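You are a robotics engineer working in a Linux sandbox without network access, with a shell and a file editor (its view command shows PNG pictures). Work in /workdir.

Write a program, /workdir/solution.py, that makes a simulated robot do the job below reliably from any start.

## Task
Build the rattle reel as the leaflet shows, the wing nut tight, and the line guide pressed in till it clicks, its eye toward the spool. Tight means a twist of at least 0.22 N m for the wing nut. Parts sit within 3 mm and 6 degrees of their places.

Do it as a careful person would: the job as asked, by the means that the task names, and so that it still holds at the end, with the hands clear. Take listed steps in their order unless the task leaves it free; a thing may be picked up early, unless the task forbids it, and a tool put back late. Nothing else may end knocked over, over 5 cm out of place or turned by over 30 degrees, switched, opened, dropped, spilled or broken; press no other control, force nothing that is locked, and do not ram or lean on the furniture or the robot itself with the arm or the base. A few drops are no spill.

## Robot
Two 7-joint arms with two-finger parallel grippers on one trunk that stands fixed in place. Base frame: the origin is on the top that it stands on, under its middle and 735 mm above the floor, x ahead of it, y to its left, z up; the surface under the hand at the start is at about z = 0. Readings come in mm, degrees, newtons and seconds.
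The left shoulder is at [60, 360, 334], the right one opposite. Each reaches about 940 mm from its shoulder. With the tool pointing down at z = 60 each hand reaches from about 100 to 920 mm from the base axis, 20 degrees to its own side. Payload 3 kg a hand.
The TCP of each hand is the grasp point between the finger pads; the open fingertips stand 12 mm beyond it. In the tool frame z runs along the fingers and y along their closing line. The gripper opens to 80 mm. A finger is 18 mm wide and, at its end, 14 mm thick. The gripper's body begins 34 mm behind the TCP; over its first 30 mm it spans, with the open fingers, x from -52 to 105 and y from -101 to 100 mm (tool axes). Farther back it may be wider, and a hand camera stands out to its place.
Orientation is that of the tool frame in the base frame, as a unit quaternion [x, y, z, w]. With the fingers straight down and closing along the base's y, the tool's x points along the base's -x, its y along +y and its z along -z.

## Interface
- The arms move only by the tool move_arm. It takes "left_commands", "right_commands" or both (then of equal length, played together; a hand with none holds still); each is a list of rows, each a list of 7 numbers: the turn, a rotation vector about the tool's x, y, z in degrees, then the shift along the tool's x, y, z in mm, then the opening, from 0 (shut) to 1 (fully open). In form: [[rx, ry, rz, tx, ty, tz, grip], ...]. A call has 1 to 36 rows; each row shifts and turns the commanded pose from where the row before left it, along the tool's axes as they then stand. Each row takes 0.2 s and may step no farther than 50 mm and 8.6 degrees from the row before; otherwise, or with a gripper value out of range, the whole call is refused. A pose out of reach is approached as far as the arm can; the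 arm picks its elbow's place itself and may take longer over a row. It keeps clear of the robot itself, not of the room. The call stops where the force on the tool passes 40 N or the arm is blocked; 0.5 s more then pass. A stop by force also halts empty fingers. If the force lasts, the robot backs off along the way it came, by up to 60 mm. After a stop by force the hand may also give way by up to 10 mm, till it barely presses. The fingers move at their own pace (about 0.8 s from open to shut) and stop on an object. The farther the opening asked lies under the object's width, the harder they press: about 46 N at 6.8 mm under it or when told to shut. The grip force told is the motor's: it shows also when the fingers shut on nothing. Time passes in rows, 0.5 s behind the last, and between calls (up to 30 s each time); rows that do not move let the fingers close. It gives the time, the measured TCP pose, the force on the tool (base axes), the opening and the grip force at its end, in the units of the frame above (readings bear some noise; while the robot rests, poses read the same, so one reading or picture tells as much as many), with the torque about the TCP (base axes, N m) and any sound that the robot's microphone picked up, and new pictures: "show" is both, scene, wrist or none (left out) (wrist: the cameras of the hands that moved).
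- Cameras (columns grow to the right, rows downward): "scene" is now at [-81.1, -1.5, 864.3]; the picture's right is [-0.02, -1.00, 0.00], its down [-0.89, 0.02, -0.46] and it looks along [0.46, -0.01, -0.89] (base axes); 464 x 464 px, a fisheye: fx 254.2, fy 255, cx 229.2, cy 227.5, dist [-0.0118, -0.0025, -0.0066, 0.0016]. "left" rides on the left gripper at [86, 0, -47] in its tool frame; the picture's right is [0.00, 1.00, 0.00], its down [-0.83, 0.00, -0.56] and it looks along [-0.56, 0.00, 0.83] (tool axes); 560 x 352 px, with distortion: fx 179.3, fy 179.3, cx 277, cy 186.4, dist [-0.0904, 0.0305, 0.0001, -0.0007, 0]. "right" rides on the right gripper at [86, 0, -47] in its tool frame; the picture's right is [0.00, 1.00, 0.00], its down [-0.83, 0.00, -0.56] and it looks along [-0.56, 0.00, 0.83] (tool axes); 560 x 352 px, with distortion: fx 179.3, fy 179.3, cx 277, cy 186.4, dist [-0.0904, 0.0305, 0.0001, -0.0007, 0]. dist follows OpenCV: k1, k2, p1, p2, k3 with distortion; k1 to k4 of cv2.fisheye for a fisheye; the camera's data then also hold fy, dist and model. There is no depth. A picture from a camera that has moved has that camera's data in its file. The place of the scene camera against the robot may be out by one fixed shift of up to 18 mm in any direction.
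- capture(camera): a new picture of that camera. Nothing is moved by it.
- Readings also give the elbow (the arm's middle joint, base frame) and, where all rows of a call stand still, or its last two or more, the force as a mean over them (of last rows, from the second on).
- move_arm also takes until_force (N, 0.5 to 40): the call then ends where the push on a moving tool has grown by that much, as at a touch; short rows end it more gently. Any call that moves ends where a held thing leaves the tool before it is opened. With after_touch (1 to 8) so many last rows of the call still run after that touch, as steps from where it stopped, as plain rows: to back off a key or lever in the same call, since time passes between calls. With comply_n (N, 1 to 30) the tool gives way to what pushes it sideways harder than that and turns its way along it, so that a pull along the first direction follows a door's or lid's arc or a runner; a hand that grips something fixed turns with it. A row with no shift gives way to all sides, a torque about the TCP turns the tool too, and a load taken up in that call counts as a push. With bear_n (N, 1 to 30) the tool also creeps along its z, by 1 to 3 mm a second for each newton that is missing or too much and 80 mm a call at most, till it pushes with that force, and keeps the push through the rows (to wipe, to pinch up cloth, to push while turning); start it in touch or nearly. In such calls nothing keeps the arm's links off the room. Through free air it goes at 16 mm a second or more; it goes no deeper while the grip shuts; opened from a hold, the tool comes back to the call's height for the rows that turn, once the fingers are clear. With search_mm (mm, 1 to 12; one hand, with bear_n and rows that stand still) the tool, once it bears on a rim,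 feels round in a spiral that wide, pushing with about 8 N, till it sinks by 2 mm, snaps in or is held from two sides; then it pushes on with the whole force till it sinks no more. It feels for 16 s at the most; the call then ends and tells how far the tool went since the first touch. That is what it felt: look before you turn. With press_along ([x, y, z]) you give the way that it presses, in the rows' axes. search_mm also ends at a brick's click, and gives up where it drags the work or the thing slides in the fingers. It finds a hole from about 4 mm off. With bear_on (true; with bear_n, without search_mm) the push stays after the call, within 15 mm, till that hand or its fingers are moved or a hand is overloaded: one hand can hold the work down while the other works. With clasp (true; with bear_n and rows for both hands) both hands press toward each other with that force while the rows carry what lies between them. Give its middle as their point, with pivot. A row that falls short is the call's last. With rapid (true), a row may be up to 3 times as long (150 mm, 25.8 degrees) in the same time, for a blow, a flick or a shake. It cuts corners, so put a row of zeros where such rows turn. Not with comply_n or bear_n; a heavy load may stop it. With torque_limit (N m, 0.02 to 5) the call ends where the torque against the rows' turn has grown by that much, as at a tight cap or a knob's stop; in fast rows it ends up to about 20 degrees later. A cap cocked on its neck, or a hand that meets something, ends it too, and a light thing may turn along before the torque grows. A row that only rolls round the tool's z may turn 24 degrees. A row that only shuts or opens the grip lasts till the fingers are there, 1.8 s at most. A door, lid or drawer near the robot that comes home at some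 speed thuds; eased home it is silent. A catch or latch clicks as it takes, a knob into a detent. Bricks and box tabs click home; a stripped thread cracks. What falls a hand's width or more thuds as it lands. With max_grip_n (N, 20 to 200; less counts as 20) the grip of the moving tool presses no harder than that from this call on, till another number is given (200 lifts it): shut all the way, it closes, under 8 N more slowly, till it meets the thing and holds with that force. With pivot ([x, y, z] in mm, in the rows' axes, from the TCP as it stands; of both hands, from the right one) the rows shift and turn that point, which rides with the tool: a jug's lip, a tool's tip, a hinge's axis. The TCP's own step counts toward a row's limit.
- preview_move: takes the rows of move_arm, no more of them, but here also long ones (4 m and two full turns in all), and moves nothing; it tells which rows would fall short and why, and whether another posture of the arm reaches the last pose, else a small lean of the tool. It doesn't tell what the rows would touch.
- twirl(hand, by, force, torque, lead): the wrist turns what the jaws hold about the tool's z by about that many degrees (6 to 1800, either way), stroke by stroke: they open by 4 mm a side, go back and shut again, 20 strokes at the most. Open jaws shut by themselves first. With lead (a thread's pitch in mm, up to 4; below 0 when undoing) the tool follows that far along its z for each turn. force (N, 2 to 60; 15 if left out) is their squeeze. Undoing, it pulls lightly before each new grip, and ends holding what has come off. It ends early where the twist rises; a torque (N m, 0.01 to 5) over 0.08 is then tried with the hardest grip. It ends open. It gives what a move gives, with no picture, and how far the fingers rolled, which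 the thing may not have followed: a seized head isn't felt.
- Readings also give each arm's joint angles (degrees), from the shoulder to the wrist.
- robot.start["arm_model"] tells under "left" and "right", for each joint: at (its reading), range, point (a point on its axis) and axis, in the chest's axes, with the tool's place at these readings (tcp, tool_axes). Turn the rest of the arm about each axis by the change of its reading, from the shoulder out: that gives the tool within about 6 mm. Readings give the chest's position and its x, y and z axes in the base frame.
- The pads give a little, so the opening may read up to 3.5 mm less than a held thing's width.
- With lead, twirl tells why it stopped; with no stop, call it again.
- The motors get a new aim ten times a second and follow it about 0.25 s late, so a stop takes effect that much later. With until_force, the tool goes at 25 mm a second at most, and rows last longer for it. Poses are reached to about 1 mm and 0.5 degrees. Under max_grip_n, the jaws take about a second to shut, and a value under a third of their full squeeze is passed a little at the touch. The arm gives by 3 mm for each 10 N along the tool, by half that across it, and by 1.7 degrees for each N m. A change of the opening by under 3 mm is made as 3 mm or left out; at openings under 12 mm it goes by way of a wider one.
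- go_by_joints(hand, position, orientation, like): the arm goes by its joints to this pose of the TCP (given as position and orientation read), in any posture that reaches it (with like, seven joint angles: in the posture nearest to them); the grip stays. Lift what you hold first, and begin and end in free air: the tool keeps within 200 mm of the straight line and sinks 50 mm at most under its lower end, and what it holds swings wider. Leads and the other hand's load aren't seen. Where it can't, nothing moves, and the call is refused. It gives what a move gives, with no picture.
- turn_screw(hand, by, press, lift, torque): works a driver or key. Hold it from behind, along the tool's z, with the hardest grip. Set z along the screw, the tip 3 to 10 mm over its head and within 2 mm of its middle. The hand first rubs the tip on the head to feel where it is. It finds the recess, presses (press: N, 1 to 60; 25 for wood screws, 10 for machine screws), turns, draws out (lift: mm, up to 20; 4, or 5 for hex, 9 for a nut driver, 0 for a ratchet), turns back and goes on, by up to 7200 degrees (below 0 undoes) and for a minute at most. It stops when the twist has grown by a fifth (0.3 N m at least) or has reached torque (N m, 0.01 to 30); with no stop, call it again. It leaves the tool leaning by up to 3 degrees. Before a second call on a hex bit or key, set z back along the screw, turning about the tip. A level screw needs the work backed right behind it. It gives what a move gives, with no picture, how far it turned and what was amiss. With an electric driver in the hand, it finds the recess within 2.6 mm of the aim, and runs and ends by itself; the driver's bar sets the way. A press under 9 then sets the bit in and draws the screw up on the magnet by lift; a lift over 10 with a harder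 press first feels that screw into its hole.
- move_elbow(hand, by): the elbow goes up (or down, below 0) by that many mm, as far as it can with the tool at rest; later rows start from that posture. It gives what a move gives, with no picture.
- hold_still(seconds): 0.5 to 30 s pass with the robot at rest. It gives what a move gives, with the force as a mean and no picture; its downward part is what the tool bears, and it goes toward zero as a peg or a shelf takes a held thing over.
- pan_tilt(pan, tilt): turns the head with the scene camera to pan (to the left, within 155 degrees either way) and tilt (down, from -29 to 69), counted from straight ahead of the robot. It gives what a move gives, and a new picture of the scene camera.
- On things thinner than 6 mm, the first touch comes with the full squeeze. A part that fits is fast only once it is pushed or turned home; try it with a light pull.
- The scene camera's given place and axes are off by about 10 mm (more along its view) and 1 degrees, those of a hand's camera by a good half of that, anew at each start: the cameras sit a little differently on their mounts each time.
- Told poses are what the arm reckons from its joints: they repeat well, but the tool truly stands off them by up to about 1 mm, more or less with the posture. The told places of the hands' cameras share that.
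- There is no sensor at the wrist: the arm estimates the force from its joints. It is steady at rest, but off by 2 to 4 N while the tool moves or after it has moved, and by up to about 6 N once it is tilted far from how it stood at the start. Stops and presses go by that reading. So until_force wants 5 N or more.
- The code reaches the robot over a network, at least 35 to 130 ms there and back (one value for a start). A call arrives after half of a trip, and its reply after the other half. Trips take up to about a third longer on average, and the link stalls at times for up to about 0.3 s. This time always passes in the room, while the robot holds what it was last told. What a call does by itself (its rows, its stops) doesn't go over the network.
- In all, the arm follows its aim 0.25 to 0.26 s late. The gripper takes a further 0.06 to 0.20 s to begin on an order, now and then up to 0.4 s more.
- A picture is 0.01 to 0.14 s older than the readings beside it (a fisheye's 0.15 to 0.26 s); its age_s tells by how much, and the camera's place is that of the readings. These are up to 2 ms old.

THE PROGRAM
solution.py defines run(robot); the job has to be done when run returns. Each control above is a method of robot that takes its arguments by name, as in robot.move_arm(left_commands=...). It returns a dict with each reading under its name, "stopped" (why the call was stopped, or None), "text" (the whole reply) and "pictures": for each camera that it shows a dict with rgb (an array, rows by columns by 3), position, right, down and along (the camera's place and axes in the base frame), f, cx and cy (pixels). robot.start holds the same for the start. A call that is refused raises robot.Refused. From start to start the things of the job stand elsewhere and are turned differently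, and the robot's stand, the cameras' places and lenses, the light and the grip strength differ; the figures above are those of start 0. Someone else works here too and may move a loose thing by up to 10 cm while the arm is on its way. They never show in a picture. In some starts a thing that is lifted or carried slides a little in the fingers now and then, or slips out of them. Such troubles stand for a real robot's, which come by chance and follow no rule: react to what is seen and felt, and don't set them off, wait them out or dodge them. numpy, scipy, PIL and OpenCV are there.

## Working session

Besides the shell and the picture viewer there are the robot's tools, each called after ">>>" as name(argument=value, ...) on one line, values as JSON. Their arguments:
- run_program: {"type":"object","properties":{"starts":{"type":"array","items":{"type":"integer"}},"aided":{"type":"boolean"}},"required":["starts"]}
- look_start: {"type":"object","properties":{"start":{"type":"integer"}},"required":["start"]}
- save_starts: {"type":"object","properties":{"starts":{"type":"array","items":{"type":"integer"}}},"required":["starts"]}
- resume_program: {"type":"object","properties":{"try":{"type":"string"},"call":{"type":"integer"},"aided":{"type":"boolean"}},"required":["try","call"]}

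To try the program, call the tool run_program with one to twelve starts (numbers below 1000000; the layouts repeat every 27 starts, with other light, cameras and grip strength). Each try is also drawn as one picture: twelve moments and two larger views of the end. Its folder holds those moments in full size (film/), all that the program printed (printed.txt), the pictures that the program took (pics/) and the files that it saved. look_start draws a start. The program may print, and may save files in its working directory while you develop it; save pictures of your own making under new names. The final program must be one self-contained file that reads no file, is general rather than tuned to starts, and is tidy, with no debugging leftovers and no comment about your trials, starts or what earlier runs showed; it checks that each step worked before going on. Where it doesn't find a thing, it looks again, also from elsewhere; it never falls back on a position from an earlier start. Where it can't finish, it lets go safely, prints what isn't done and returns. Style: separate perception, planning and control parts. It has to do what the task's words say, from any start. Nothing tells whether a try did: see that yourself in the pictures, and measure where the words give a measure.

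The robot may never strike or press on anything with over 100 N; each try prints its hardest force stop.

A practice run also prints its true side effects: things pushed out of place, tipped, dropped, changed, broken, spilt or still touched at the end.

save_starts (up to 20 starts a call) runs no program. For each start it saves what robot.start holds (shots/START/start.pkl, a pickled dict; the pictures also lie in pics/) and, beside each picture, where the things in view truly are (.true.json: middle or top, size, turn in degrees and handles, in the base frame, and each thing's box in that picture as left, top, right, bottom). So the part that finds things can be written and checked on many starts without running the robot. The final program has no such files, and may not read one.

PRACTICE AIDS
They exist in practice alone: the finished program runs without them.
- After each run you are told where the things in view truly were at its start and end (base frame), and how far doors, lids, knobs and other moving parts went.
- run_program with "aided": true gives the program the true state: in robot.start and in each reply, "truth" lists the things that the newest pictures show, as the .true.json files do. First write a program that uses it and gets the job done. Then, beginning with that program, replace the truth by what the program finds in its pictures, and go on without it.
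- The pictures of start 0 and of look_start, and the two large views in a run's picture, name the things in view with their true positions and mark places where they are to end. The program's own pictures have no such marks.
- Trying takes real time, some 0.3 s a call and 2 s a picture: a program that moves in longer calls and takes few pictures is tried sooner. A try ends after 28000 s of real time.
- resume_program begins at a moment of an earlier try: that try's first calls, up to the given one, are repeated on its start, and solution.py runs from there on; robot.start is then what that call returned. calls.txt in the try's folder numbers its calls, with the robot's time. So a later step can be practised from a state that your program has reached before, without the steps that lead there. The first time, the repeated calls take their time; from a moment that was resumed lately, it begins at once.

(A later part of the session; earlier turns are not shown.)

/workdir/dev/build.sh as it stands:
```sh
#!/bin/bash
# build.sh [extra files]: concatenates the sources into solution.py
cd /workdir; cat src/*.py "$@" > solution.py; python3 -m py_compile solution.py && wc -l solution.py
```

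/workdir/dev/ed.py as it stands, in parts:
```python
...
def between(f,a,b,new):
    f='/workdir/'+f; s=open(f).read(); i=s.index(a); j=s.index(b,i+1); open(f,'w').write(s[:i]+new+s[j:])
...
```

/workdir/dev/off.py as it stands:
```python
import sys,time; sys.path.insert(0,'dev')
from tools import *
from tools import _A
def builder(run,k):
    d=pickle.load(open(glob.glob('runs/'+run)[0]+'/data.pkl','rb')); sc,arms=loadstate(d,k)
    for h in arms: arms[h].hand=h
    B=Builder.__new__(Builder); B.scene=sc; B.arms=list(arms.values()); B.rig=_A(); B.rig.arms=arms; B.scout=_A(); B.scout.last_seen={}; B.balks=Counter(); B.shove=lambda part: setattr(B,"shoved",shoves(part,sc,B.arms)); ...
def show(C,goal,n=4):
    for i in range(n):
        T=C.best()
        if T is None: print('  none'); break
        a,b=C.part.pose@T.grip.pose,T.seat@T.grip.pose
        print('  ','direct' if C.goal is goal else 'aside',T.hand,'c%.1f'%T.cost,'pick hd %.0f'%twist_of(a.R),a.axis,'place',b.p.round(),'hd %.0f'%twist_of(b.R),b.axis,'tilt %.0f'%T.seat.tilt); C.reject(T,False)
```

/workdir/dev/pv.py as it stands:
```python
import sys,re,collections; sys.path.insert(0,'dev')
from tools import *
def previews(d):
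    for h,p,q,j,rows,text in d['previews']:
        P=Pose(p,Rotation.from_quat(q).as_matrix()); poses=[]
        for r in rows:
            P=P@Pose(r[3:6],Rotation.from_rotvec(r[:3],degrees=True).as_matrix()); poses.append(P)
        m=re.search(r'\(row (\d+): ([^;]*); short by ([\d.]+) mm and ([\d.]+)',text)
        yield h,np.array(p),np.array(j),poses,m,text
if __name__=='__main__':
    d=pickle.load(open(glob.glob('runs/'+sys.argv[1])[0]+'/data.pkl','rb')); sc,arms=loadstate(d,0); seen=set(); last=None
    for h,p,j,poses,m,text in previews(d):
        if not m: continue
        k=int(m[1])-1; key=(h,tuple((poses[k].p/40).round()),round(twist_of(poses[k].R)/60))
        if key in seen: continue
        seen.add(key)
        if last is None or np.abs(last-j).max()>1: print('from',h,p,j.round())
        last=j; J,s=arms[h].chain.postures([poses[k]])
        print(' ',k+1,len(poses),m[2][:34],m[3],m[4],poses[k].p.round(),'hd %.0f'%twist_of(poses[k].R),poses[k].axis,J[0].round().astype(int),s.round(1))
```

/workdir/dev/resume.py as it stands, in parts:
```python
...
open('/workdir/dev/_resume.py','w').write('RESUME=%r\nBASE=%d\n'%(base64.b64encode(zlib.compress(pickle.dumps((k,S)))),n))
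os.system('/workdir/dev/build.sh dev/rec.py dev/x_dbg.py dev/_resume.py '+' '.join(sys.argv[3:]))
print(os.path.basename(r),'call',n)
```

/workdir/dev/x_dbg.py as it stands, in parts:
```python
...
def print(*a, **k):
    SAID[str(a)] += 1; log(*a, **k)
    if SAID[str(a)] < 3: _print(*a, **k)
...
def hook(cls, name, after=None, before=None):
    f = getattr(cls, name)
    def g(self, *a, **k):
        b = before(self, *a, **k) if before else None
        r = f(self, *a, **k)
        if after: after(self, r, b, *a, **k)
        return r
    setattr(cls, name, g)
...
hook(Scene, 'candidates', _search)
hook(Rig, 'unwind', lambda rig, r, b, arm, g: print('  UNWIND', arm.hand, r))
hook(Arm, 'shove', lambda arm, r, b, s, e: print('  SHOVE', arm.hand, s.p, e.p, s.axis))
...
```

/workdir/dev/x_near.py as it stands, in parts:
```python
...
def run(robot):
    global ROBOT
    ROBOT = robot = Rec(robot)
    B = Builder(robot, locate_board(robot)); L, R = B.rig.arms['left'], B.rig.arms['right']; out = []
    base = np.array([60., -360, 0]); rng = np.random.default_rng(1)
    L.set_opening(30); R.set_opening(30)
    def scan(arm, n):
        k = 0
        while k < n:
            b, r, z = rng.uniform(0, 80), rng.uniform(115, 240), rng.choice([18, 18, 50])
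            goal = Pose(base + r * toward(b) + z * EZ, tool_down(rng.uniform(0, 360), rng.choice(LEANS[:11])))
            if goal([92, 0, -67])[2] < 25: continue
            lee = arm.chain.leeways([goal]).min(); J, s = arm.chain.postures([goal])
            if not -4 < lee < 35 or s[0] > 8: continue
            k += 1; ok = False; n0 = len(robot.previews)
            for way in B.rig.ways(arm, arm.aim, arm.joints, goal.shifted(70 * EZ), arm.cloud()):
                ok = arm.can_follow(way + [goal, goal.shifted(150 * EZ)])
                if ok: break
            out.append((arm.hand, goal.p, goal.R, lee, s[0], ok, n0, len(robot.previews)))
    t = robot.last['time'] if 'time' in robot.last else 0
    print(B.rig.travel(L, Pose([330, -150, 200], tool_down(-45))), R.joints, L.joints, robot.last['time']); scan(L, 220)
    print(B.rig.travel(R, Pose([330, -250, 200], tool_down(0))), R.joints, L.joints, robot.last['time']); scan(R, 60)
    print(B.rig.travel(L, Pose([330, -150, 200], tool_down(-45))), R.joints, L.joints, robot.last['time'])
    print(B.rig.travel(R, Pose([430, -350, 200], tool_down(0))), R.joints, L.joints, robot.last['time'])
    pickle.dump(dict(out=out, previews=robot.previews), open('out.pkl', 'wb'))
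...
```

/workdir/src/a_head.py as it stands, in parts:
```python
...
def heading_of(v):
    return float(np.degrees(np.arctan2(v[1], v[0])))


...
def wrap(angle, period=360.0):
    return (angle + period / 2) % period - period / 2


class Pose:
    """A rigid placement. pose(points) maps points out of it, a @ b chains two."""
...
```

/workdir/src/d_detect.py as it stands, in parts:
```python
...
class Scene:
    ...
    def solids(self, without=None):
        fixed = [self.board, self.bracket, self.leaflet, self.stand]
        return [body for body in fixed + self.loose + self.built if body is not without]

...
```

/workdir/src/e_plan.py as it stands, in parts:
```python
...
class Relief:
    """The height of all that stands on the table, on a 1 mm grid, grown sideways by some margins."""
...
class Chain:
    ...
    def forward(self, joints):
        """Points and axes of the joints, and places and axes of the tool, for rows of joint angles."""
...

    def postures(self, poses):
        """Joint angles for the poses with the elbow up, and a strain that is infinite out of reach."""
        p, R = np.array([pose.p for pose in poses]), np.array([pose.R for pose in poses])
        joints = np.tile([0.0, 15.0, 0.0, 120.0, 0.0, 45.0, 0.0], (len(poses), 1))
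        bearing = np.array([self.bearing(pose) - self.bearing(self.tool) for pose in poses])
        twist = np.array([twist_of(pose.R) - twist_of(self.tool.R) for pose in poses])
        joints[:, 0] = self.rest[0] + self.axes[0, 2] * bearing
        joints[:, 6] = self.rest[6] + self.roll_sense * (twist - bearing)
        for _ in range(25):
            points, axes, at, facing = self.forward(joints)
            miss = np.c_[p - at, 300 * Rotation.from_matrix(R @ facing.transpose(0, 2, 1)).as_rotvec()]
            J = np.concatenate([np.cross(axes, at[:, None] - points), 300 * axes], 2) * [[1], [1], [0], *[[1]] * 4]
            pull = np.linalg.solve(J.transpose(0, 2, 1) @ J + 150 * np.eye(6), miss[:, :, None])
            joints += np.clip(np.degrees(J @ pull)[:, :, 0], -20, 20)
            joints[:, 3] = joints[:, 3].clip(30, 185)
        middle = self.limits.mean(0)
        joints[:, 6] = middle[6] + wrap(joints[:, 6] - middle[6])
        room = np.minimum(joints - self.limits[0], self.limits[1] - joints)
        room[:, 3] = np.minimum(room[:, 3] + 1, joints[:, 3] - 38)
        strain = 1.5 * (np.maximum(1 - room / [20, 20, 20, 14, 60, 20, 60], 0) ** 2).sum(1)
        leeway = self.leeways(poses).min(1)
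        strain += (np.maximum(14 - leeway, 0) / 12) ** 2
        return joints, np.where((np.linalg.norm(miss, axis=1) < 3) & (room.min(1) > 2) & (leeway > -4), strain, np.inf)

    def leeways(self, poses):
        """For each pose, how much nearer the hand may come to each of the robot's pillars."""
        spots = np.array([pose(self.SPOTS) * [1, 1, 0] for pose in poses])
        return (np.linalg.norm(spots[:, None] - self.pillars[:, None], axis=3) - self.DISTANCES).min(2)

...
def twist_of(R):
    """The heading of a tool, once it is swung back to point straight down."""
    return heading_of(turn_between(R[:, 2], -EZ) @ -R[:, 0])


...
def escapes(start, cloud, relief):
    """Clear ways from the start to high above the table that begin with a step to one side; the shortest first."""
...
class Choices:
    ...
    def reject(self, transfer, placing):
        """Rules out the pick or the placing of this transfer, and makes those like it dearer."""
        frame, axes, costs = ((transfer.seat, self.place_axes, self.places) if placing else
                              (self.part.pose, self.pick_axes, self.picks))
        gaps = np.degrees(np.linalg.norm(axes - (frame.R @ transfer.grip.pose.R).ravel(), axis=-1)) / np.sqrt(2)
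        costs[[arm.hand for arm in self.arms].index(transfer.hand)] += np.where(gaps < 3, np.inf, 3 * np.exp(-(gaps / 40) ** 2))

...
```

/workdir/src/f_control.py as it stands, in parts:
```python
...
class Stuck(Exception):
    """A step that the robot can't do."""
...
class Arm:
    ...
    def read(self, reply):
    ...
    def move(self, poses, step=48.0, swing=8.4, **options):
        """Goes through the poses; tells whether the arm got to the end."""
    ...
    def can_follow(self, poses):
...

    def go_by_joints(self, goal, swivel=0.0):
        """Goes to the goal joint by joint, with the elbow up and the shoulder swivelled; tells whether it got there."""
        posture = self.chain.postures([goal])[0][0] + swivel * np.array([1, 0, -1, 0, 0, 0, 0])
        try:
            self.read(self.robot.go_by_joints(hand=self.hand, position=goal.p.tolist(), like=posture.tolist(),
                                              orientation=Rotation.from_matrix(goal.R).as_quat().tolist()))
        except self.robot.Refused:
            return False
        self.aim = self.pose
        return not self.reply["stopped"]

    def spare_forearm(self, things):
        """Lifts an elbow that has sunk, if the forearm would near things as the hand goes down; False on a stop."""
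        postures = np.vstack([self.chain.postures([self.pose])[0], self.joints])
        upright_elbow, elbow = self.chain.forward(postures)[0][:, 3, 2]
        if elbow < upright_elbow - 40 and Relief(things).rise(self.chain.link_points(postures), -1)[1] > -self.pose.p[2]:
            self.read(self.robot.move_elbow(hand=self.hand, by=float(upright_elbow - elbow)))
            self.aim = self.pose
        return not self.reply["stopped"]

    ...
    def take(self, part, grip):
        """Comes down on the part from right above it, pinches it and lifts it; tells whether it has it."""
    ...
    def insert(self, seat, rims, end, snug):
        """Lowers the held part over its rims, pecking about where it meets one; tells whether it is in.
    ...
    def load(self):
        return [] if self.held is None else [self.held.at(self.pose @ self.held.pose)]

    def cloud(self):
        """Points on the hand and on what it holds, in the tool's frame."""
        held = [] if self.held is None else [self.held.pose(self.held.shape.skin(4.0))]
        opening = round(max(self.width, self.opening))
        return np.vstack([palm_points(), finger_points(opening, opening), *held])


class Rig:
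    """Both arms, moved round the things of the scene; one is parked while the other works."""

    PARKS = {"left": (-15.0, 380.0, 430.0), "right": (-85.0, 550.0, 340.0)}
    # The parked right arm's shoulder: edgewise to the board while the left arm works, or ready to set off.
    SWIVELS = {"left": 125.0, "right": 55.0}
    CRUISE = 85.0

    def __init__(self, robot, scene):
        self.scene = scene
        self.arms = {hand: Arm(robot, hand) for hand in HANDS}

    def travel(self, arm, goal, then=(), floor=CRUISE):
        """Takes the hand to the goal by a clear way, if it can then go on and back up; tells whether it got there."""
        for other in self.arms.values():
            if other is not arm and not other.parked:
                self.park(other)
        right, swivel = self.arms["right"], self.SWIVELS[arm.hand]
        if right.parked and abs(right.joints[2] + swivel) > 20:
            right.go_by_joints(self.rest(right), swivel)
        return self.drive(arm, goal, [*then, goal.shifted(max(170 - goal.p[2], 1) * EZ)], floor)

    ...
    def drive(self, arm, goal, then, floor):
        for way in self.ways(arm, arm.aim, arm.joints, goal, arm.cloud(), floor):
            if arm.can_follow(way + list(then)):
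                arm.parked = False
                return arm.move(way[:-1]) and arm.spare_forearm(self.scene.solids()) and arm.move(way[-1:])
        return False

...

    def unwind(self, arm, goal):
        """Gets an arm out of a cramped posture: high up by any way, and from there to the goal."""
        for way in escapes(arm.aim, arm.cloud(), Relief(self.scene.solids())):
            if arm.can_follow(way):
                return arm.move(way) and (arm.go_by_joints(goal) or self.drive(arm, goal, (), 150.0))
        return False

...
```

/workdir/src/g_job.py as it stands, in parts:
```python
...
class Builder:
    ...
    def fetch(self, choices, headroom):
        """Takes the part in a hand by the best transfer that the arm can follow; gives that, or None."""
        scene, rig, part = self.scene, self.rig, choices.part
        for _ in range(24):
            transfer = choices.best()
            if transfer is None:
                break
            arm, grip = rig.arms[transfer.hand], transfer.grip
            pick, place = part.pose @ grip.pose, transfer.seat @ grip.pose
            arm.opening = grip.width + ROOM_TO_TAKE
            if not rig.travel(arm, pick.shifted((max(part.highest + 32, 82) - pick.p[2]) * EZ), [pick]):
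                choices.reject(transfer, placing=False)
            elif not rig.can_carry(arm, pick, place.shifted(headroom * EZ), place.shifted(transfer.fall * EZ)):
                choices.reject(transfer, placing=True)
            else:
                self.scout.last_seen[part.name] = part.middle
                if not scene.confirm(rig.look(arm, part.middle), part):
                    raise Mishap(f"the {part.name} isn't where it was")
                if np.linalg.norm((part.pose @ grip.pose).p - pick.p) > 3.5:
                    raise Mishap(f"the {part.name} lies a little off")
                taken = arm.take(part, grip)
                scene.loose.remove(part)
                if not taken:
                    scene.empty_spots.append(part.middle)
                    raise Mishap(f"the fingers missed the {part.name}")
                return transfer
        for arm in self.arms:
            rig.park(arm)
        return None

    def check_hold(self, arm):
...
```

```bash
cd /workdir && python3 - <<'E'
import sys; sys.path.insert(0,'dev'); from ed import *
between(F,"    def go_by_joints(self, goal, swivel=0.0):","    def spare_forearm(self",'''    def take_posture(self, joints):
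        """Goes to about these joint angles, through free air; tells whether it got there."""
        if np.abs(self.joints - joints).max() < 15:
            return True
        goal = self.chain.pose_at(joints)
        try:
            self.read(self.robot.go_by_joints(hand=self.hand, position=goal.p.tolist(), like=list(joints),
                                              orientation=Rotation.from_matrix(goal.R).as_quat().tolist()))
        except self.robot.Refused:
            return False
        self.aim = self.pose
        return not self.reply["stopped"]

''')
sub(P,"    def postures(self, poses):",'''    def pose_at(self, joints):
        return Pose(*(tool[0] for tool in self.forward(np.array([joints], float))[2:]))

    def postures(self, poses):''')
between(F,"    PARKS = {","    CRUISE = ",'''    # Joint angles clear of the board: to set off from, and to wait in. Waiting, the right arm turns its
    # shoulder edgewise to the board, which leaves the left hand the most room.
    READY = {"left": (15, -33, 0, 136, 0, 78, 0), "right": (-20, -10, 0, 128, 0, 62, 0)}
    WAITING = {"left": READY["left"], "right": (40, -22, -125, 100, -20, 85, 0)}
''')
between(F,"            if other is not arm and not other.parked:","        return self.drive(arm, goal, [*then",'''            if other is not arm:
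                self.park(other)
        if arm.parked:
            arm.take_posture(self.READY[arm.hand])
''')
s=open(F).read(); s=s[:s.index("    def unwind(self, arm, goal):")]+'''    def unwind(self, arm):
        """Gets an arm out of a cramped posture: high up by any way, and from there joint by joint."""
        ready = self.READY[arm.hand]
        for way in escapes(arm.aim, arm.cloud(), Relief(self.scene.solids())):
            if arm.can_follow(way):
                return arm.move(way) and (arm.take_posture(ready) or self.drive(arm, arm.chain.pose_at(ready), (), 150.0))
        return False

    def park(self, arm):
        arm.parked = arm.parked or self.drive(arm, arm.chain.pose_at(self.READY[arm.hand]), (), 150.0) or self.unwind(arm)
        if not arm.parked:
            raise Stuck(f"the {arm.hand} arm can't get out of the way")
        arm.take_posture(self.WAITING[arm.hand])
'''; open(F,'w').write(s)
sub(G,'''        for arm in self.arms:
            if not arm.parked:
                self.rig.park(arm)
''','''        for arm in sorted(self.arms, key=lambda arm: arm.parked):
            self.rig.park(arm)
''')
sub('dev/x_dbg.py',"lambda rig, r, b, arm, g: print('  UNWIND'","lambda rig, r, b, arm: print('  UNWIND'")
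open('dev/x_dbg.py','a').write("hook(Arm, 'take_posture', lambda arm, r, b, j: (r and np.abs(arm.joints - j).max() < 15) or print('  POSTURE', arm.hand, r, b, arm.joints, arm.reply['stopped']), lambda arm, j: arm.joints)\n")
E
dev/build.sh dev/rec.py dev/x_near.py; cat > dev/t.py <<'E'
from off import *
B=builder('052_start230',0)
for T in (Rig.READY,Rig.WAITING):
  for h in T: q=B.rig.arms[h].chain.pose_at(T[h]); print(h,q.p,q.axis,twist_of(q.R))
E
python3 -c "import sys,os;sys.path.insert(0,'dev');exec(open('dev/t.py').read())"; sed -i 's/scan(R, 60)/scan(R, 0)/' dev/x_near.py; dev/build.sh dev/rec.py dev/x_near.py
```

```text
2536 solution.py
left [421.22 263.16 429.47] [-0.02  0.   -1.  ] -14.991845577785075
right [ 522.64 -528.24  345.19] [-0.  0. -1.] -19.980408915261716
left [421.22 263.16 429.47] [-0.02  0.   -1.  ] -14.991845577785075
right [  24.06 -924.27  314.98] [-0.06  0.28 -0.96] -79.44024378217891
2536 solution.py
```

>>> run_program(starts=[230], aided=true)

```text
start 230: the program ran to its end; ended at 116 s after 323 calls; force stops 0; side effects: none; picture: runs/056_start230/film.png
truly, at the start (base frame, mm): spool spacer middle [245.0, -275.0, 18.0], turned -43.0 degrees; spool bushing middle [377.0, -111.0, 47.0], turned -45.0 degrees; red spool half middle [139.0, -115.0, 34.0], turned -131.0 degrees; cream spool half middle [183.0, 16.0, 24.0], turned 139.0 degrees; reel bell middle [295.0, -118.0, 21.0], turned -152.0 degrees; reel bell middle [170.0, -267.0, 9.0], turned 148.0 degrees; reel bell middle [249.0, -331.0, 9.0], turned -163.0 degrees; spool rung middle [451.0, -249.0, 42.0], turned -45.0 degrees; spool rung middle [487.0, -284.0, 42.0], turned -45.0 degrees; spool rung middle [522.0, -320.0, 42.0], turned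 -45.0 degrees; spool rung middle [490.0, -210.0, 42.0], turned -45.0 degrees; spool rung middle [525.0, -245.0, 42.0], turned -45.0 degrees; spool rung middle [561.0, -281.0, 42.0], turned -45.0 degrees; drag washer middle [419.0, -153.0, 22.0], turned -45.0 degrees; wing nut middle [414.0, -311.0, 22.0], turned -150.0 degrees; line guide middle [430.0, -411.0, 49.0], turned -45.0 degrees
truly, at the end (base frame, mm): spool spacer middle [245.0, -275.0, 18.0], turned -43.0 degrees; spool bushing middle [377.0, -111.0, 47.0], turned -45.0 degrees; red spool half middle [139.0, -115.0, 34.0], turned -131.0 degrees; cream spool half middle [183.0, 16.0, 24.0], turned 139.0 degrees; reel bell middle [295.0, -118.0, 21.0], turned -152.0 degrees; reel bell middle [249.0, -331.0, 9.0], turned -163.0 degrees; spool rung middle [451.0, -249.0, 42.0], turned -45.0 degrees; spool rung middle [487.0, -284.0, 42.0], turned -45.0 degrees; spool rung middle [522.0, -320.0, 42.0], turned -45.0 degrees; spool rung middle [490.0, -210.0, 42.0], turned -45.0 degrees; spool rung middle [525.0, -245.0, 42.0], turned -45.0 degrees; spool rung middle [561.0, -281.0, 42.0], turned -45.0 degrees; drag washer middle [419.0, -153.0, 22.0], turned -45.0 degrees; wing nut middle [414.0, -311.0, 22.0], turned -150.0 degrees; line guide middle [430.0, -411.0, 49.0], turned -45.0 degrees; reel bracket middle [288.0, -199.0, 70.0], turned -45.0 degrees
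True [  37.3  -23.6 -121.5   99.8  -21.8   85.6    1.2] [  1.7  31.1  64.3 118.5 -35.7  52.7  40.8] 14.7
True [  7.5 -35.9  18.9 172.9  16.4  42.7  10.7] [ 14.3 -33.1   0.6 136.2   0.3  77.9  -0.2] 89.4
True [  37.2  -23.5 -121.3  100.1  -21.6   85.3    0.9] [ 35.5  16.3  27.4 120.2 -10.1  45.9  24. ] 104.3
True [ -6.7 -18.1   9.  160.2   4.7  37.7  -2. ] [ 13.7 -33.2   1.1 136.3   0.4  77.9  -0.3] 115.7
```

```bash
cd /workdir && cat > dev/t.py <<'E'
from off import *
import re,collections
from pv import previews
d=pickle.load(open('/workdir/runs/056_start230/out.pkl','rb'))
B=builder('052_start230',0); ch=B.rig.arms['left'].chain
PV=list(previews(d))
for lo,hi in ((-4,3),(3,10),(10,20),(20,35)):
    c=collections.Counter()
    for hand,p,R,lee,s,ok,a,b in d['out']:
        if lo<=lee<hi:
            m=not ok and b>a and PV[b-1][4]
            c['ok' if ok else m[2][-12:] if m else 'noway']+=1
    print(lo,hi,dict(c))
for hand,p,R,lee,s,ok,a,b in d['out']:
    if not ok and b>a:
        h,_,_,poses,m,t=PV[a]; k=int(m[1])-1; q=poses[k]; v=p-[60,-360,0]
        J=ch.postures([q])[0]; w=ch.forward(J)[0][0,5]-[60,-360,0]
        print('lee %.0f'%lee,'b %.0f r %.0f'%(heading_of(v),np.hypot(*v[:2])),'rel hd %.0f lean %.0f'%(wrap(twist_of(R)-heading_of(v)),np.degrees(np.arcsin(-R[2,0]))),m[2][-10:],m[3],m[4],'row',k+1-len(poses),'z %.0f'%q.p[2],'lee there %.0f'%ch.leeways([q]).min(),'wrist b %.0f r %.0f z %.0f'%(heading_of(w),np.hypot(*w[:2]),w[2]))
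E
python3 -c "import sys,os;sys.path.insert(0,'dev');exec(open('dev/t.py').read())"
```

```text
-4 3 {"robot's body": 17, 'ok': 31, 'he other arm': 1}
3 10 {'ok': 29, "robot's body": 4, 'he other arm': 1}
10 20 {'ok': 62, "robot's body": 1, 'he other arm': 1}
20 35 {'ok': 73}
lee -4 b 72 r 168 rel hd -63 lean -31 bot's body 8.0 1.0 row -3 z 102 lee there -4 wrist b 67 r 257 z 308
lee -2 b 34 r 201 rel hd 104 lean 10 bot's body 56.0 0.0 row -1 z 18 lee there -2 wrist b 47 r 234 z 236
lee -3 b 52 r 188 rel hd -33 lean -0 bot's body 66.0 0.0 row -1 z 18 lee there -3 wrist b 67 r 254 z 225
lee -4 b 20 r 128 rel hd -150 lean 31 bot's body 12.0 1.0 row -2 z 88 lee there -4 wrist b 57 r 205 z 274
lee -1 b 58 r 175 rel hd 71 lean -43 bot's body 6.0 1.0 row -2 z 88 lee there -1 wrist b 73 r 267 z 286
lee 6 b 64 r 226 rel hd 68 lean -54 bot's body 7.0 2.0 row -2 z 88 lee there 6 wrist b 82 r 316 z 276
lee -3 b 66 r 232 rel hd 75 lean -54 bot's body 15.0 10.0 row -3 z 107 lee there -3 wrist b 86 r 320 z 292
lee -2 b 1 r 195 rel hd -17 lean -10 bot's body 16.0 0.0 row -1 z 50 lee there -2 wrist b 21 r 210 z 263
lee -4 b 71 r 197 rel hd 57 lean -54 bot's body 25.0 6.0 row -2 z 88 lee there -4 wrist b 87 r 302 z 276
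lee -3 b 17 r 214 rel hd -57 lean 31 bot's body 64.0 0.0 row -1 z 18 lee there -3 wrist b 45 r 268 z 203
lee 6 b 30 r 224 rel hd 137 lean -43 bot's body 50.0 0.0 row -1 z 50 lee there 6 wrist b 60 r 228 z 242
lee 1 b 49 r 141 rel hd 153 lean 20 bot's body 42.0 0.0 row -1 z 50 lee there 1 wrist b 63 r 223 z 255
lee 4 b 35 r 204 rel hd 44 lean 20 bot's body 22.0 0.0 row -1 z 50 lee there 4 wrist b 43 r 192 z 273
lee 6 b 26 r 130 rel hd 31 lean -54 bot's body 70.0 1.0 row -1 z 50 lee there 6 wrist b 54 r 239 z 227
lee -2 b 43 r 138 rel hd -155 lean 20 bot's body 44.0 0.0 row -1 z 50 lee there -2 wrist b 74 r 224 z 235
lee 13 b 44 r 239 rel hd 135 lean -54 bot's body 13.0 2.0 row -2 z 88 lee there 13 wrist b 78 r 225 z 267
lee -2 b 4 r 184 rel hd -40 lean 10  other arm 13.0 0.0 row 0 z 168 lee there -2 wrist b 40 r 187 z 362
lee 4 b 4 r 209 rel hd -129 lean -20  other arm 17.0 4.0 row -3 z 120 lee there 4 wrist b 15 r 159 z 337
lee -3 b 37 r 202 rel hd 31 lean 20 bot's body 29.0 0.0 row -1 z 18 lee there -3 wrist b 48 r 190 z 240
lee 2 b 61 r 209 rel hd 53 lean 20 bot's body 57.0 0.0 row -1 z 18 lee there 2 wrist b 62 r 227 z 242
lee 0 b 21 r 212 rel hd -48 lean 31 bot's body 52.0 0.0 row -1 z 18 lee there -0 wrist b 49 r 248 z 210
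lee -4 b 73 r 145 rel hd -167 lean 10 bot's body 12.0 0.0 row -2 z 88 lee there -4 wrist b 83 r 262 z 277
lee 11 b 18 r 228 rel hd 57 lean 31  other arm 5.0 5.0 row -3 z 102 lee there 11 wrist b 14 r 175 z 320
lee -4 b 79 r 145 rel hd -163 lean 10 bot's body 49.0 0.0 row -1 z 50 lee there -3 wrist b 85 r 266 z 239
lee 1 b 50 r 141 rel hd 155 lean 20 bot's body 63.0 0.0 row -1 z 18 lee there 1 wrist b 65 r 221 z 223
```

```bash
cd /workdir && python3 - <<'E'
import sys; sys.path.insert(0,'dev'); from ed import *
sub(G,'''                taken = arm.take(part, grip)
''','''                if not arm.can_follow([part.pose @ grip.pose]):
                    choices.reject(transfer, placing=False)
                    continue
                taken = arm.take(part, grip)
''')
E
grep -v ODD runs/052_start227/log.txt | cut -c1-200 | sed -n 6,45p; cat src/d_detect.py
```

```text
 search spacer 7 [(np.float64(0.8), array([ 192., -129.,   19.]), 0), (np.float64(0.35), array([ 63., -85.,  24.]), 89)]
 search wing nut 7 [(np.float64(0.46), array([ 469., -163.,   23.]), 0), (np.float64(0.31), array([298.,  55.,   7.]), 122)]
 search wing nut 3 [(np.float64(0.56), array([ 470., -163.,   22.]), 0)]
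0 place_part spacer call 72 t 122 short 0
 take l c0.5 lean 0 hd -30>-30 fall 51 agr 0.88 moved [ 0.7 -0.1  0. ] w 22.6/24
 held 0.76 end 51.9 d [-0.2  0.1 -0.5] [0.1 1.8 0. ] off [ 0.9 -0.3 -1.2] 
 seen True 0.89 n103 [-0.2  0.2  0.6] true (array([ 0.4,  0.4, -0.7]), -99.0, 0)
1 place_part bushing call 91 t 145 short 0
 take l c1.5 lean 0 hd -30>-45 fall 0 agr 0.42 moved [ 1.5 -1.2  0. ] w 11.2/12
 held 0.65 end 0.0 d [-0.2 -0.  -0.1] [ 0.1 -0.2  0. ] off [ 0.8 -0.2 -0.9] 
  touch holding [-0.1 -0.1 84.4] F [-0.6 -1.7  0.7]
  touch holding [ 0.4  0.1 84.5] F [-1.5 -0.2  1.1]
  touch holding [ 0.4 -0.3 84.5] F [ 0.  -0.2  0.9]
  touch holding [ 0.6  0.2 84.5] F [-0.2 -0.7 -0.2]
  touch holding [ 0.5  0.4 84.2] F [-0.8 -1.6  0.9]
  touch holding [ 0.  -1.  84.3] F [-0.7 -2.3  0.6]
  touch holding [ 0.2 -1.  84.2] F [-0.3 -0.7  0.9]
  touch holding [-0.1  0.2 84.2] F [ 0.  -0.3  1.4]
  touch holding [-0.9  1.   2. ] F [-2.   0.6  1.5]
 seen False 0.10 n156 [-0.7 -0.6 -0.1] true None
 seen False 0.17 n159 [-0.6 -0.3 -0.3] true None
 seen False 0.08 n150 [-0.3  0.4 -0. ] true None
 seen False 0.11 n156 [-0.1 -0.9  1. ] true None
 search bushing 4 [(np.float64(0.65), array([ 265., -181.,   37.]), 91)]
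Trying again: the bushing didn't stay in its place.
1 place_part bushing call 138 t 208 short 0
 search bushing 1 []
 take ASIDE tilt 91>180 l c5.6 lean -42 hd 138>-120 fall 0 agr 0.39 moved [-0.1  1.8  0. ] w 10.9/12
  touch holding [1.  0.4 1.4] F [-1.4 -1.7  1.5]
 search bushing 1 []
1 place_part bushing call 157 t 276 short 2
 search bushing 1 []
 take l c1.5 lean 0 hd 135>150 fall 0 agr 0.47 moved [ 0.   1.8 -0. ] w 11.8/12
 held 0.62 end 0.0 d [-0.3 -0.1 -1.1] [0.2 1.2 0. ] off [ 0.2 -0.1 -0.6] 
  touch holding [-0.5  0.5  0.3] F [-2.2  0.3  0.1]
 seen True 0.51 n155 [-0.6 -0.2  0.5] true (array([-0.7,  0.3, -0.2]), 52.0, 0)
2 move_away wing nut call 176 t 319 short 2
2 move_away wing nut call 176 t 319 short 2
2 move_away wing nut call 176 t 319 short 2
2 move_away bell call 176 t 319 short 2


# ======================================================================================
# Perception: the board, the cameras' mounts and the parts
# ======================================================================================

# How well a shape has to agree with its picture.
GONE, FOUND, PLAIN, SURE = 0.18, 0.3, 0.5, 0.6


def top_view(view, frame, half, step, z):
    """The picture laid flat on level z of the frame: (colours, which cells are in view)."""
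    xs, ys = np.meshgrid(np.arange(-half[0], half[0] + 1, step), np.arange(-half[1], half[1] + 1, step))
    pixels, inside = view.project(frame(np.c_[xs.ravel(), ys.ravel(), np.full(xs.size, z)]))
    return view.colours(pixels).reshape(*xs.shape, 3), inside.reshape(xs.shape)


def find_board(view):
    """The blue parts board in the head's picture, to about 2 cm, or None."""
    step, middle = 5.0, np.array([350.0, 0.0, 0.0])
    xs, ys = np.meshgrid(np.arange(-310, 311, step), np.arange(-170, 171, step))
    on_board = (np.abs(xs) < BOARD_HALF[0]) & (np.abs(ys) < BOARD_HALF[1])
    cells = np.c_[xs.ravel(), ys.ravel(), np.full(xs.size, BOARD_TOP + 3)]
    wood = (BOARD.distance(cells) < 1) | (BRACKET.distance(BRACKET_ON_BOARD.local(cells)) < 1)
    pattern = np.where(on_board & ~wood.reshape(xs.shape), 1.0, -1.0).astype(np.float32)
    best = (-1.0, None)
    for yaw in range(0, 180, 2):
        frame = upright(middle, yaw)
        colours, inside = top_view(view, frame, (750, 750), step, BOARD_TOP)
        blueness = np.log((colours[:, :, 2].clip(0) + 8) / (colours[:, :, 0].clip(0) + 8))
        blue = (np.clip(blueness / 0.15, 0, 1) * inside).astype(np.float32)
        for flip in (0, 180):
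            scores = cv2.matchTemplate(blue, pattern[::-1, ::-1] if flip else pattern, cv2.TM_CCORR)
            _, score, _, corner = cv2.minMaxLoc(scores / (pattern > 0).sum())
            if score > best[0]:
                best = (score, upright(frame([corner[0] * step - 440, corner[1] * step - 580, 0]), yaw + flip))
    return best[1] if best[0] > 0.35 else None


def seat_camera_on_fingers(views):
    """A first, rough correction of a hand camera's place from where it sees the fingers."""
    view = views[0]
    for reach, step, blur in ((16, 1.6, 2.0), (2, 0.5, 1.0)):
        shifts = grid(reach, step, np.eye(3))
        score = sum(scan([v], Body(finger_marks(v.opening), v.tool), shifts @ v.pose.R.T, blur=blur,
                         on_gripper=True) for v in views)
        view.mount.error = view.mount.error @ Pose(-shifts[score.argmax()])


def calibrate(views, board, bracket):
    """Fixes a hand camera's mount and the places of board and bracket; gives the share matched."""
    seat_camera_on_fingers(views)
    for view in views:
        seen = board.at(board.pose)
        for reach, step, blur in ((51, 3.0, 2.5), (4, 1.0, 1.0)):
            shifts = grid(reach, step)
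            score = scan([view], seen, shifts, blur=blur)
            score += scan([view], bracket.at(seen.pose @ BRACKET_ON_BOARD), shifts, blur=blur)
            seen.pose = seen.pose.shifted(shifts[score.argmax()])
        view.drift = board.pose.p - seen.pose.p
    offset = np.median([view.drift for view in views], axis=0)
    board.pose = board.pose.shifted(-offset)
    for view in views:
        view.drift = np.zeros(3)
    loose = (5, 5, 2, 0, 0, 2)
    fit(views, [(board, loose)], reaches=(9, 7, 6, 5, 4, 3), mount=(3, 3, 3, 1, 1, 1), drift=0.1)
    bracket.pose = board.pose @ BRACKET_ON_BOARD
    return fit(views, [(board, loose), (bracket, loose)], reaches=(3, 2.5, 2, 1.5, 1.5),
               mount=(3, 3, 3, 1, 1, 1), drift=0.2)


def locate_leaflet(views, scene):
    shifts = grid(48, 3.0, scene.board.pose.R.T[:2])
    tries = [scene.leaflet.at(scene.leaflet.pose.turned(turn(EZ, yaw))) for yaw in range(-6, 7)]
    scores = np.array([scan(views, body, shifts, [scene.board], blur=1.5) for body in tries])
    best, shift = np.unravel_index(scores.argmax(), scores.shape)
    if scores.max() > 0.4:
        scene.leaflet.pose = tries[best].pose.shifted(shifts[shift])
        fit(views, [(scene.leaflet, (5, 5, 0, 1, 0, 2), scene.leaflet.pose)], [scene.board])


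def learn_board_colour(views, scene):
    points = scene.board.pose(grid(130, 13, (2 * EX, EY)) + (BOARD_TOP + 1) * EZ)
    tones = [view.colours(view.project(points[view.sees(points, scene.solids())])[0], view.tones) for view in views]
    views[0].mount.board_colour = np.median(np.vstack(tones), axis=0)


def overlap(views, body, others):
    """How much of the body's outline has its colour, and how well outline and patch cover each other, 0 to 1."""
    common = inner = either = 0.0
    for view in views:
        pixels, inside = view.project(body.pose(body.shape.corners))
        if inside.mean() > 0.5:
            low, high = pixels.min(0), pixels.max(0)
            ticks = [np.linspace(a - 0.3 * (b - a), b + 0.3 * (b - a), 40) for a, b in zip(low, high)]
            pixels = np.stack(np.meshgrid(*ticks), -1).reshape(-1, 2)
            rays, depth = view.rays(pixels), np.linalg.norm(body.middle - view.eye)
            depths = np.minimum(depth, (body.lowest + 3 - view.eye[2]) / np.minimum(rays[:, 2], -1e-3))
            seen = view.sees(view.eye + rays * depths[:, None], others, 1.0)
            covered = body.hides(view.eye, view.eye + 2 * depth * rays[seen])
            like = view.colours(pixels[seen], view.likeness(body.name))[:, 0].clip(0, 1)
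            common += (like * covered).sum()
            inner += covered.sum()
            either += np.maximum(like, covered).sum() + 0.1 * (~seen).sum()
    return common / max(inner, 40.0), common / max(either, 100.0)


def in_sight(view, body, others):
    """Whether the view has a fair share of the body's edges."""
    bare = visible_edges(view, body, on_gripper=True)[0]
    return len(visible_edges(view, body, others)[0]) > max(0.4 * len(bare), 20)


def settle(views, body, others, sigmas, reach=0.0):
    """Lays the body on its picture from up to reach mm off; gives how well it agrees there, 0 to 1."""
    if reach:
        shifts = grid(reach, reach / 5)
        body.pose = body.pose.shifted(shifts[scan(views, body, shifts, others).argmax()])
    share = fit(views, [(body, sigmas, Pose(body.middle))], others, reaches=(4, 3, 2, 1.5))
    coloured, covered = overlap(views, body, others)
    if body.name in RODS:
        edges = [scan([view], body, grid(0.5, 0.5), others).max() for view in views if in_sight(view, body, others)]
        edges += [0.25] * (len(edges) < 2)
        return float((0.8 * (np.mean(edges) + min(edges)) - 0.15) * min(6 * coloured, 1))
    return float(np.sqrt(share * covered))


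def nearest_views(views, point, others):
    seeing = [view for view in views if view.sees(point[None], others)[0]]
    return sorted(seeing, key=lambda view: np.linalg.norm(view.eye - point))[:3]


def colour_peaks(views, name, scene, frame, half, most):
    """Places within the area round the frame where the part's colour stands on the table in all views."""
    step, shape = 3.0, SHAPES[name]
    xs, ys = np.meshgrid(np.arange(-half[0], half[0] + 1, step), np.arange(-half[1], half[1] + 1, step))
    points = frame(np.c_[xs.ravel(), ys.ravel(), np.zeros(xs.size)])
    size = np.ptp(shape.corners, axis=0)
    points[:, 2] = scene.ground(points) + min(size.min() / 2, 8.0)
    total, count = np.zeros(xs.size), np.zeros(xs.size)
    for view in views:
        seen = view.sees(points, scene.solids(), 1.0)
        seen[seen] = view.sees(points[seen], [scene.stand, scene.leaflet, Body(MASTS, Pose())], 6.0)
        total[seen] += view.colours(view.project(points[seen])[0], view.likeness(name))[:, 0]
        count += seen
    colour = (total / (count + 0.3)).reshape(xs.shape)
    blur = np.median(size) / 4 / step
    merit = cv2.GaussianBlur(colour, (0, 0), blur) - cv2.GaussianBlur(colour, (0, 0), 4 * blur)
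    peaks = np.flatnonzero((merit >= cv2.dilate(merit, np.ones((int(4 * blur) | 3,) * 2))) & (merit > 0.1))
    return points[peaks[np.argsort(-merit.ravel()[peaks])][:most]]


def edge_peaks(views, name, scene, frame, half, most):
    """Places within the area round the frame where the edges of a rod show, standing or lying."""
    shape, others, tile, found = SHAPES[name], scene.solids(), 32, []
    turns = [np.eye(3), *(turn(EZ, yaw) @ LYING[name] for yaw in range(0, 180, 12))]
    for x, y in itertools.product(*(np.arange(-reach, reach + 1, tile) for reach in half)):
        place, shifts = frame([x, y, 0]), grid(tile / 2, 2.0)
        levels = scene.ground(place + shifts)
        place[2], shifts[:, 2] = levels.max(), levels - levels.max()
        seeing = nearest_views(views, place + 8 * EZ, others)
        if len(seeing) >= min(len(views), 2):
            for R in turns:
                scores = scan(seeing, Body(shape, resting(shape, place, R)), shifts, most=50)
                found.append((scores.max(), place + shifts[scores.argmax()]))
    places = []
    for _, place in sorted(found, key=lambda item: -item[0]):
        if len(places) < most and all(np.linalg.norm(place - other) > 15 for other in places):
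            places.append(place)
    return places


def stances(name, place, scene):
    """The ways in which the part may rest with its middle over the place: lists of poses, with sigmas."""
    shape = SHAPES[name]
    foot = shape.corners[shape.corners[:, 2] < 1.5] * [1, 1, 0]
    level = np.median(scene.ground(place + 0.4 * foot))
    slope = np.linalg.lstsq(np.c_[foot[:, :2], np.ones(len(foot))], scene.ground(place + foot), rcond=None)[0]
    place = np.array([*place[:2], level])
    spins = [turn(EZ, yaw) for yaw in range(0, PERIODS.get(name, 1), 6 if "half" in name else 12)]
    yield [resting(shape, place, R) for R in spins], (3, 3, 0.5, 0.7, 0.7, 6)
    if "half" in name and 0.03 < np.hypot(*slope[:2]) < 0.4:
        tipped = turn_between(EZ, unit([-slope[0], -slope[1], 1]))
        yield [Pose([*resting(shape, place, tipped).p[:2], slope[2] + 1], tipped @ R) for R in spins], (4, 4, 3, 5, 5, 6)
    if name == "wing nut" and any(body.distance(place + 3 * EZ + grid(20, 2)).min() < 0 for body in scene.solids()):
        yield [resting(shape, place, turn(EZ, yaw) @ turn(EY, 20)) for yaw in range(0, 360, 15)], (3, 3, 2, 8, 8, 8)
    if name in RODS:
        yield [resting(shape, place, turn(EZ, yaw) @ LYING[name]) for yaw in range(0, 180, 8)], (3, 3, 1.5, 4, 4, 10)
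        yield [Pose(place + (tilt / 10 - 4) * EZ, turn(EZ, yaw) @ turn(EX, tilt)) for tilt in (10, 20, 34, 48, 62, 76)
               for yaw in range(0, 360, 20 if tilt < 30 else 10)], (3, 3, 3, 6, 6, 6)
    elif name in LYING:
        yield [resting(shape, place, turn(EZ, yaw) @ LYING[name]) for yaw in range(0, 360, 15)], (3, 3, 0.5, 1, 1, 10)


def can_rest(rod, scene):
    """Whether a rod can stay so: it cuts through nothing, and if it leans, it has a rest or stands in a hole."""
    axis = rod.pose(np.outer(np.linspace(0.1, 1.9, 19), rod.shape.middle))
    axis = axis[np.argsort(axis[:, 2])]
    gaps = np.min([body.distance(axis) for body in scene.solids()], 0)
    in_hole = scene.ground(axis[:1])[0] > max(rod.lowest + 2, BOARD_TOP + 5)
    propped = in_hole or gaps[6:].min() < 10 or not 8 < rod.pose.tilt < 80
    return propped and gaps[4 * in_hole:].min() > 1.0 and rod.lowest > -3 and scene.stand.distance(axis).min() > 20


def recognise(views, name, place, scene):
    """The likeliest pose of such a part at about this place: (agreement, body)."""
    others, found = scene.solids(), []
    views = nearest_views(views, np.array([*place[:2], scene.ground(place[None])[0] + 10]), others)
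    shifts = grid(*((12, 2.0) if "half" in name else (9, 1.5) if name in RODS else (6, 1.2)))
    for poses, sigmas in stances(name, place, scene):
        bodies = [Body(SHAPES[name], pose, name) for pose in poses]
        scores = np.array([sum((scan([view], body, shifts, others, most=150) for view in views), np.zeros(len(shifts)))
                           for body in bodies])
        for k in np.argsort(-scores.max(1))[:3]:
            bodies[k].pose = bodies[k].pose.shifted(shifts[scores[k].argmax()])
            agreement = settle(views, bodies[k], others, sigmas)
            found.append((agreement * (name not in RODS or can_rest(bodies[k], scene)), bodies[k]))
    return max(found, key=lambda item: item[0])


def refit_held(view, held, grip, others, margin):
    """Finds how a part sits in the fingers now; it counts as slid where that matches better by the margin."""
    def pinch(body):
        across = view.tool.R[:, 1]
        return Pose(body.pose(grip.pinch), np.c_[unit(np.cross(across, -body.pose.axis)), across, -body.pose.axis])

    def refit(body):
        if body.name in ("red half", "cream half", "guide"):
            yaws = np.arange(-28, 29, 2) * (1.5 if body.name == "guide" else 1.0)
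            turned = [body.at(body.pose @ Pose(R=turn(EZ, yaw))) for yaw in yaws]
            scores = np.array([scan([view], other, grid(1, 1), others, most=600).max() for other in turned])
            body = turned[(scores - 0.002 * np.abs(yaws)).argmax()]
        spin = 2.0 * (body.name in PERIODS)
        return fit([view], [(body, (0.5, 0.3, 1.0, 0.5, 2.0, spin), pinch(body))], others), body

    frame, tips = pinch(held), np.arange(-42, 43, 3)
    share, best = refit(held.at(held.pose))
    if share < SURE:
        shifts = grid(10, 1.0, (0.7 * frame.R[:, 0], frame.R[:, 2]))
        tries = [held.at(held.pose.turned(turn(frame.R[:, 1], tip), frame.p)) for tip in tips]
        scores = np.array([scan([view], body, shifts, others) for body in tries])
        scores -= 0.004 * np.linalg.norm(shifts, axis=1) + 0.002 * np.abs(tips)[:, None]
        likeliest = np.argsort(-scores.max(1))[:3]
        slid = [refit(tries[k].at(tries[k].pose.shifted(shifts[scores[k].argmax()]))) for k in likeliest]
        share, best = max([(share + margin, best), *slid],
                          key=lambda item: item[0] - 0.02 * np.linalg.norm(item[1].pose(grip.pinch) - frame.p))
    held.pose = best.pose
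    return share


class Scene:
    """What the robot knows to stand on the table."""

    AREA = (400, 300)

    def __init__(self, board_pose):
        self.board = Body(BOARD, board_pose, "board")
        self.bracket = Body(BRACKET, board_pose @ BRACKET_ON_BOARD, "bracket")
        self.leaflet = Body(LEAFLET, board_pose @ LEAFLET_BEHIND_BOARD, "leaflet")
        self.stand = Body(STAND, Pose(), "stand")
        self.loose, self.built, self.empty_spots = [], [], []

    @property
    def axle(self):
        return self.bracket.pose([*AXLE_AT, 0])

    def solids(self, without=None):
        fixed = [self.board, self.bracket, self.leaflet, self.stand]
        return [body for body in fixed + self.loose + self.built if body is not without]

    def ground(self, points):
        """The height of the broad, level top that lies under each point."""
        heights = np.zeros(len(points))
        for body in [self.board, self.bracket, *(b for b in self.built if "half" in b.name)]:
            for frame, *size in body.shape.boxes + body.shape.cylinders:
                q = np.abs((body.pose @ frame).local(points))[:, :2]
                if len(size) == 2:
                    on = (np.hypot(*q.T) < size[0]) & (size[0] > 20)
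                else:
                    on = (q < size[0][:2]).all(1) & (size[0][:2].min() > 10)
                heights[on] = np.maximum(heights[on], body.pose(frame.p)[2] + np.atleast_1d(size[-1])[-1])
        return heights

    def register(self, view, focus, held):
        """Shifts the view till the fixed things, above all near the focus, lie on their pictures.

        The bracket has some play on the board: a look at it follows that, with all that it carries.
        """
        before = self.bracket.pose
        play = np.array([0.5, 0.5, 0, 0, 0, 0.25]) * (np.linalg.norm((focus - before.p)[:2]) < 75)
        fit([view], [(self.board, np.zeros(6)), (self.bracket, play)], self.solids() + held,
            reaches=(3, 2, 1.5, 1.5), drift=0.5, focus=focus)
        for body in self.built:
            body.pose = self.bracket.pose @ before.inverse() @ body.pose

    def fitted(self, name):
        return next(body for body in [self.bracket, *self.built] if body.name == name)

    def refit_spool(self, views, held=(), focus=None):
        """Follows the red half, which has some play and can turn on its bushing, with all that it carries."""
        red = self.fitted("red half")
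        rungs = [body for body in self.built if body.name == "rung"]
        spool = Body(spool_shape(11, 44, BELL_PINS, [red.pose.local(rung.pose.p)[:2] for rung in rungs]), red.pose)
        others = [body for body in self.solids(red) if body not in rungs]
        fit(views, [(spool, (0.3, 0.3, 0.2, 0, 0, 3))], [*others, *held], focus=focus)
        change = spool.pose @ red.pose.inverse()
        for body in self.built[self.built.index(red):]:
            body.pose = change @ body.pose

    def follow_down(self, view, half, seat):
        """Finds a half that was let go on its way to the seat: it may have sunk, and turned a little."""
        shifts = np.outer(np.arange(-1.0, half.pose.p[2] - seat.p[2] + 4), EZ)
        tries = [half.at(upright(seat.p, seat.yaw + spin)) for spin in range(-28, 29, 2)]
        scores = np.array([scan([view], body, shifts, self.solids(), most=600) for body in tries])
        best, shift = np.unravel_index(scores.argmax(), scores.shape)
        half.pose = tries[best].pose.shifted(shifts[shift])
        fit([view], [(half, (0.3, 0.3, 1.0, 0.5, 0.5, 2))], self.solids())

    def refit_nut(self, view, height):
        """Follows the wing nut, which has been turned down to about this height."""
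        nut = self.fitted("wing nut")
        tries = [nut.at(upright([*nut.pose.p[:2], height], yaw)) for yaw in range(0, 180, 4)]
        nut.pose = max(tries, key=lambda body: scan([view], body, grid(1, 1), self.solids(nut)).max()).pose
        fit([view], [(nut, (0.3, 0.3, 1.0, 0, 0, 3))], self.solids(nut))

    def stance_of(self, views, rung):
        """A fitted rung as the views show it: upright, or leaning in its hole."""
        others, pivot = self.solids(rung), rung.pose([0, 0, 4])
        tries = [rung.at(rung.pose)] + [rung.at(rung.pose.turned(turn(toward(way), lean), pivot))
                                        for lean in (8, 13) for way in range(0, 360, 15)]
        scores = np.array([scan(views, body, grid(1, 1), others).max() for body in tries])
        tries = [tries[k] for k in {0, *np.argsort(-scores)[:2]}]
        shares = [fit(views, [(body, (0.5, 0.5, 0.5, 2, 2, 0), Pose(pivot))], others) for body in tries]
        self.shares = shares
        return max(zip(shares, tries), key=lambda item: item[0] - 0.1 * (item[1].pose.tilt > 5))

    def doubt(self, body):
        """How much less a find counts on the board's printed label, or where a look or a pinch found nothing."""
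        on_label = LABEL.distance(self.board.pose.local(body.middle[None]))[0] < 16
        return 0.15 * (on_label + sum(np.linalg.norm(body.middle - spot) < 12 for spot in self.empty_spots))

    def in_holder(self, part):
        return any(np.linalg.norm(self.board.pose(at) - part.pose.p) < 4 for at in HOLDERS.get(part.name, ()))

    def candidates(self, views, name, count, near=None, reach=130, least=FOUND):
        """What looks like a part of this name, anywhere or near a place: (agreement, body), the likeliest first."""
        frame, half = (self.board.pose, self.AREA) if near is None else (Pose(near), (reach, reach))
        places = list(colour_peaks(views, name, self, frame, half, count + 3))
        if name in RODS:
            views = [apart_from(view, self.solids()) for view in views]
            places += edge_peaks(views, name, self, frame, half, count + 3)
        found = [recognise(views, name, place, self) for place in places]
        for at in HOLDERS.get(name, ()):
            body = Body(SHAPES[name], self.board.pose @ Pose(at), name)
            seeing = nearest_views(views, body.middle + 8 * EZ, self.solids())
            found.append((settle(seeing, body, self.solids(), (1, 1, 0.5, 0.7, 0.7, 3)) + 0.1, body))
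        found, taken = [(agreement - self.doubt(body), body) for agreement, body in found], []
        self.found = found
        for agreement, body in sorted(found, key=lambda item: -item[0]):
            known = self.loose + [other for _, other in taken]
            if agreement > least and all(np.linalg.norm(body.middle - other.middle) > 12 for other in known):
                taken.append((agreement, body))
                if body.pose.tilt < 3.5:
                    body.pose = body.pose.turned(turn_between(body.pose.axis, EZ), body.middle)
        return taken[:count]

    def search(self, views, name, count=1, **where):
        """Takes the likeliest candidates into the scene as loose parts, and gives them."""
        parts = [body for _, body in self.candidates(views, name, count, **where)]
        self.loose += parts
        return parts

    def confirm(self, view, part):
        """Refits a loose part to a near view; tells whether it may still be there, which a pinch then settles."""
        spin = 4 if part.name in PERIODS or part.pose.tilt > 45 else 0
        tip = 2.0 if 3 < part.pose.tilt < 45 else 0.2
        tries = {reach: part.at(part.pose) for reach in (0.0, 4.0)}
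        scores = {reach: settle([view], body, self.solids(part), (3, 3, tip / 2, tip, tip, spin), reach)
                  for reach, body in tries.items()}
        reach = max(scores, key=lambda reach: scores[reach] - 0.015 * reach)
        self.agreement = agreement = scores[reach]
        if agreement < PLAIN and not self.in_holder(part):
            self.loose.remove(part)
            better = self.search([view], part.name, near=part.middle, reach=32, least=max(FOUND, agreement + 0.1))
            if better or agreement < GONE:
                return False
            self.loose.append(part)
        if agreement > GONE:
            part.pose = tries[reach].pose
        return True

    def shows(self, view, part):
        """Whether the view shows the fitted part in its place."""
        seen, others = part.at(part.pose), self.solids(part)
        self.count = len(visible_edges(view, part, others)[0])
        self.seen = seen
        self.share = share = fit([view], [(seen, (0.5, 0.5, 1.0, 1, 1, 3 * (part.name in PERIODS)))], others)
        coloured = overlap([view], seen, others)[0]
        return (in_sight(view, part, others) and coloured > 0.1 and share + 0.2 * coloured > 0.56
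                and np.linalg.norm(seen.middle - part.middle) < 3.0)

    def hanging(self, views, part):
        """The part where it hangs over its place, if the views show it there."""
        shifts = np.outer(np.arange(4.0, 100.0), EZ)
        seen = part.at(part.pose.shifted(shifts[scan(views, part, shifts, self.solids(part)).argmax()]))
        agreement = settle(views, seen, self.solids(part), (1, 1, 2, 3, 3, 3 * (part.name in PERIODS)))
        return seen if agreement > SURE and seen.middle[2] > part.middle[2] + 3.0 else None
```

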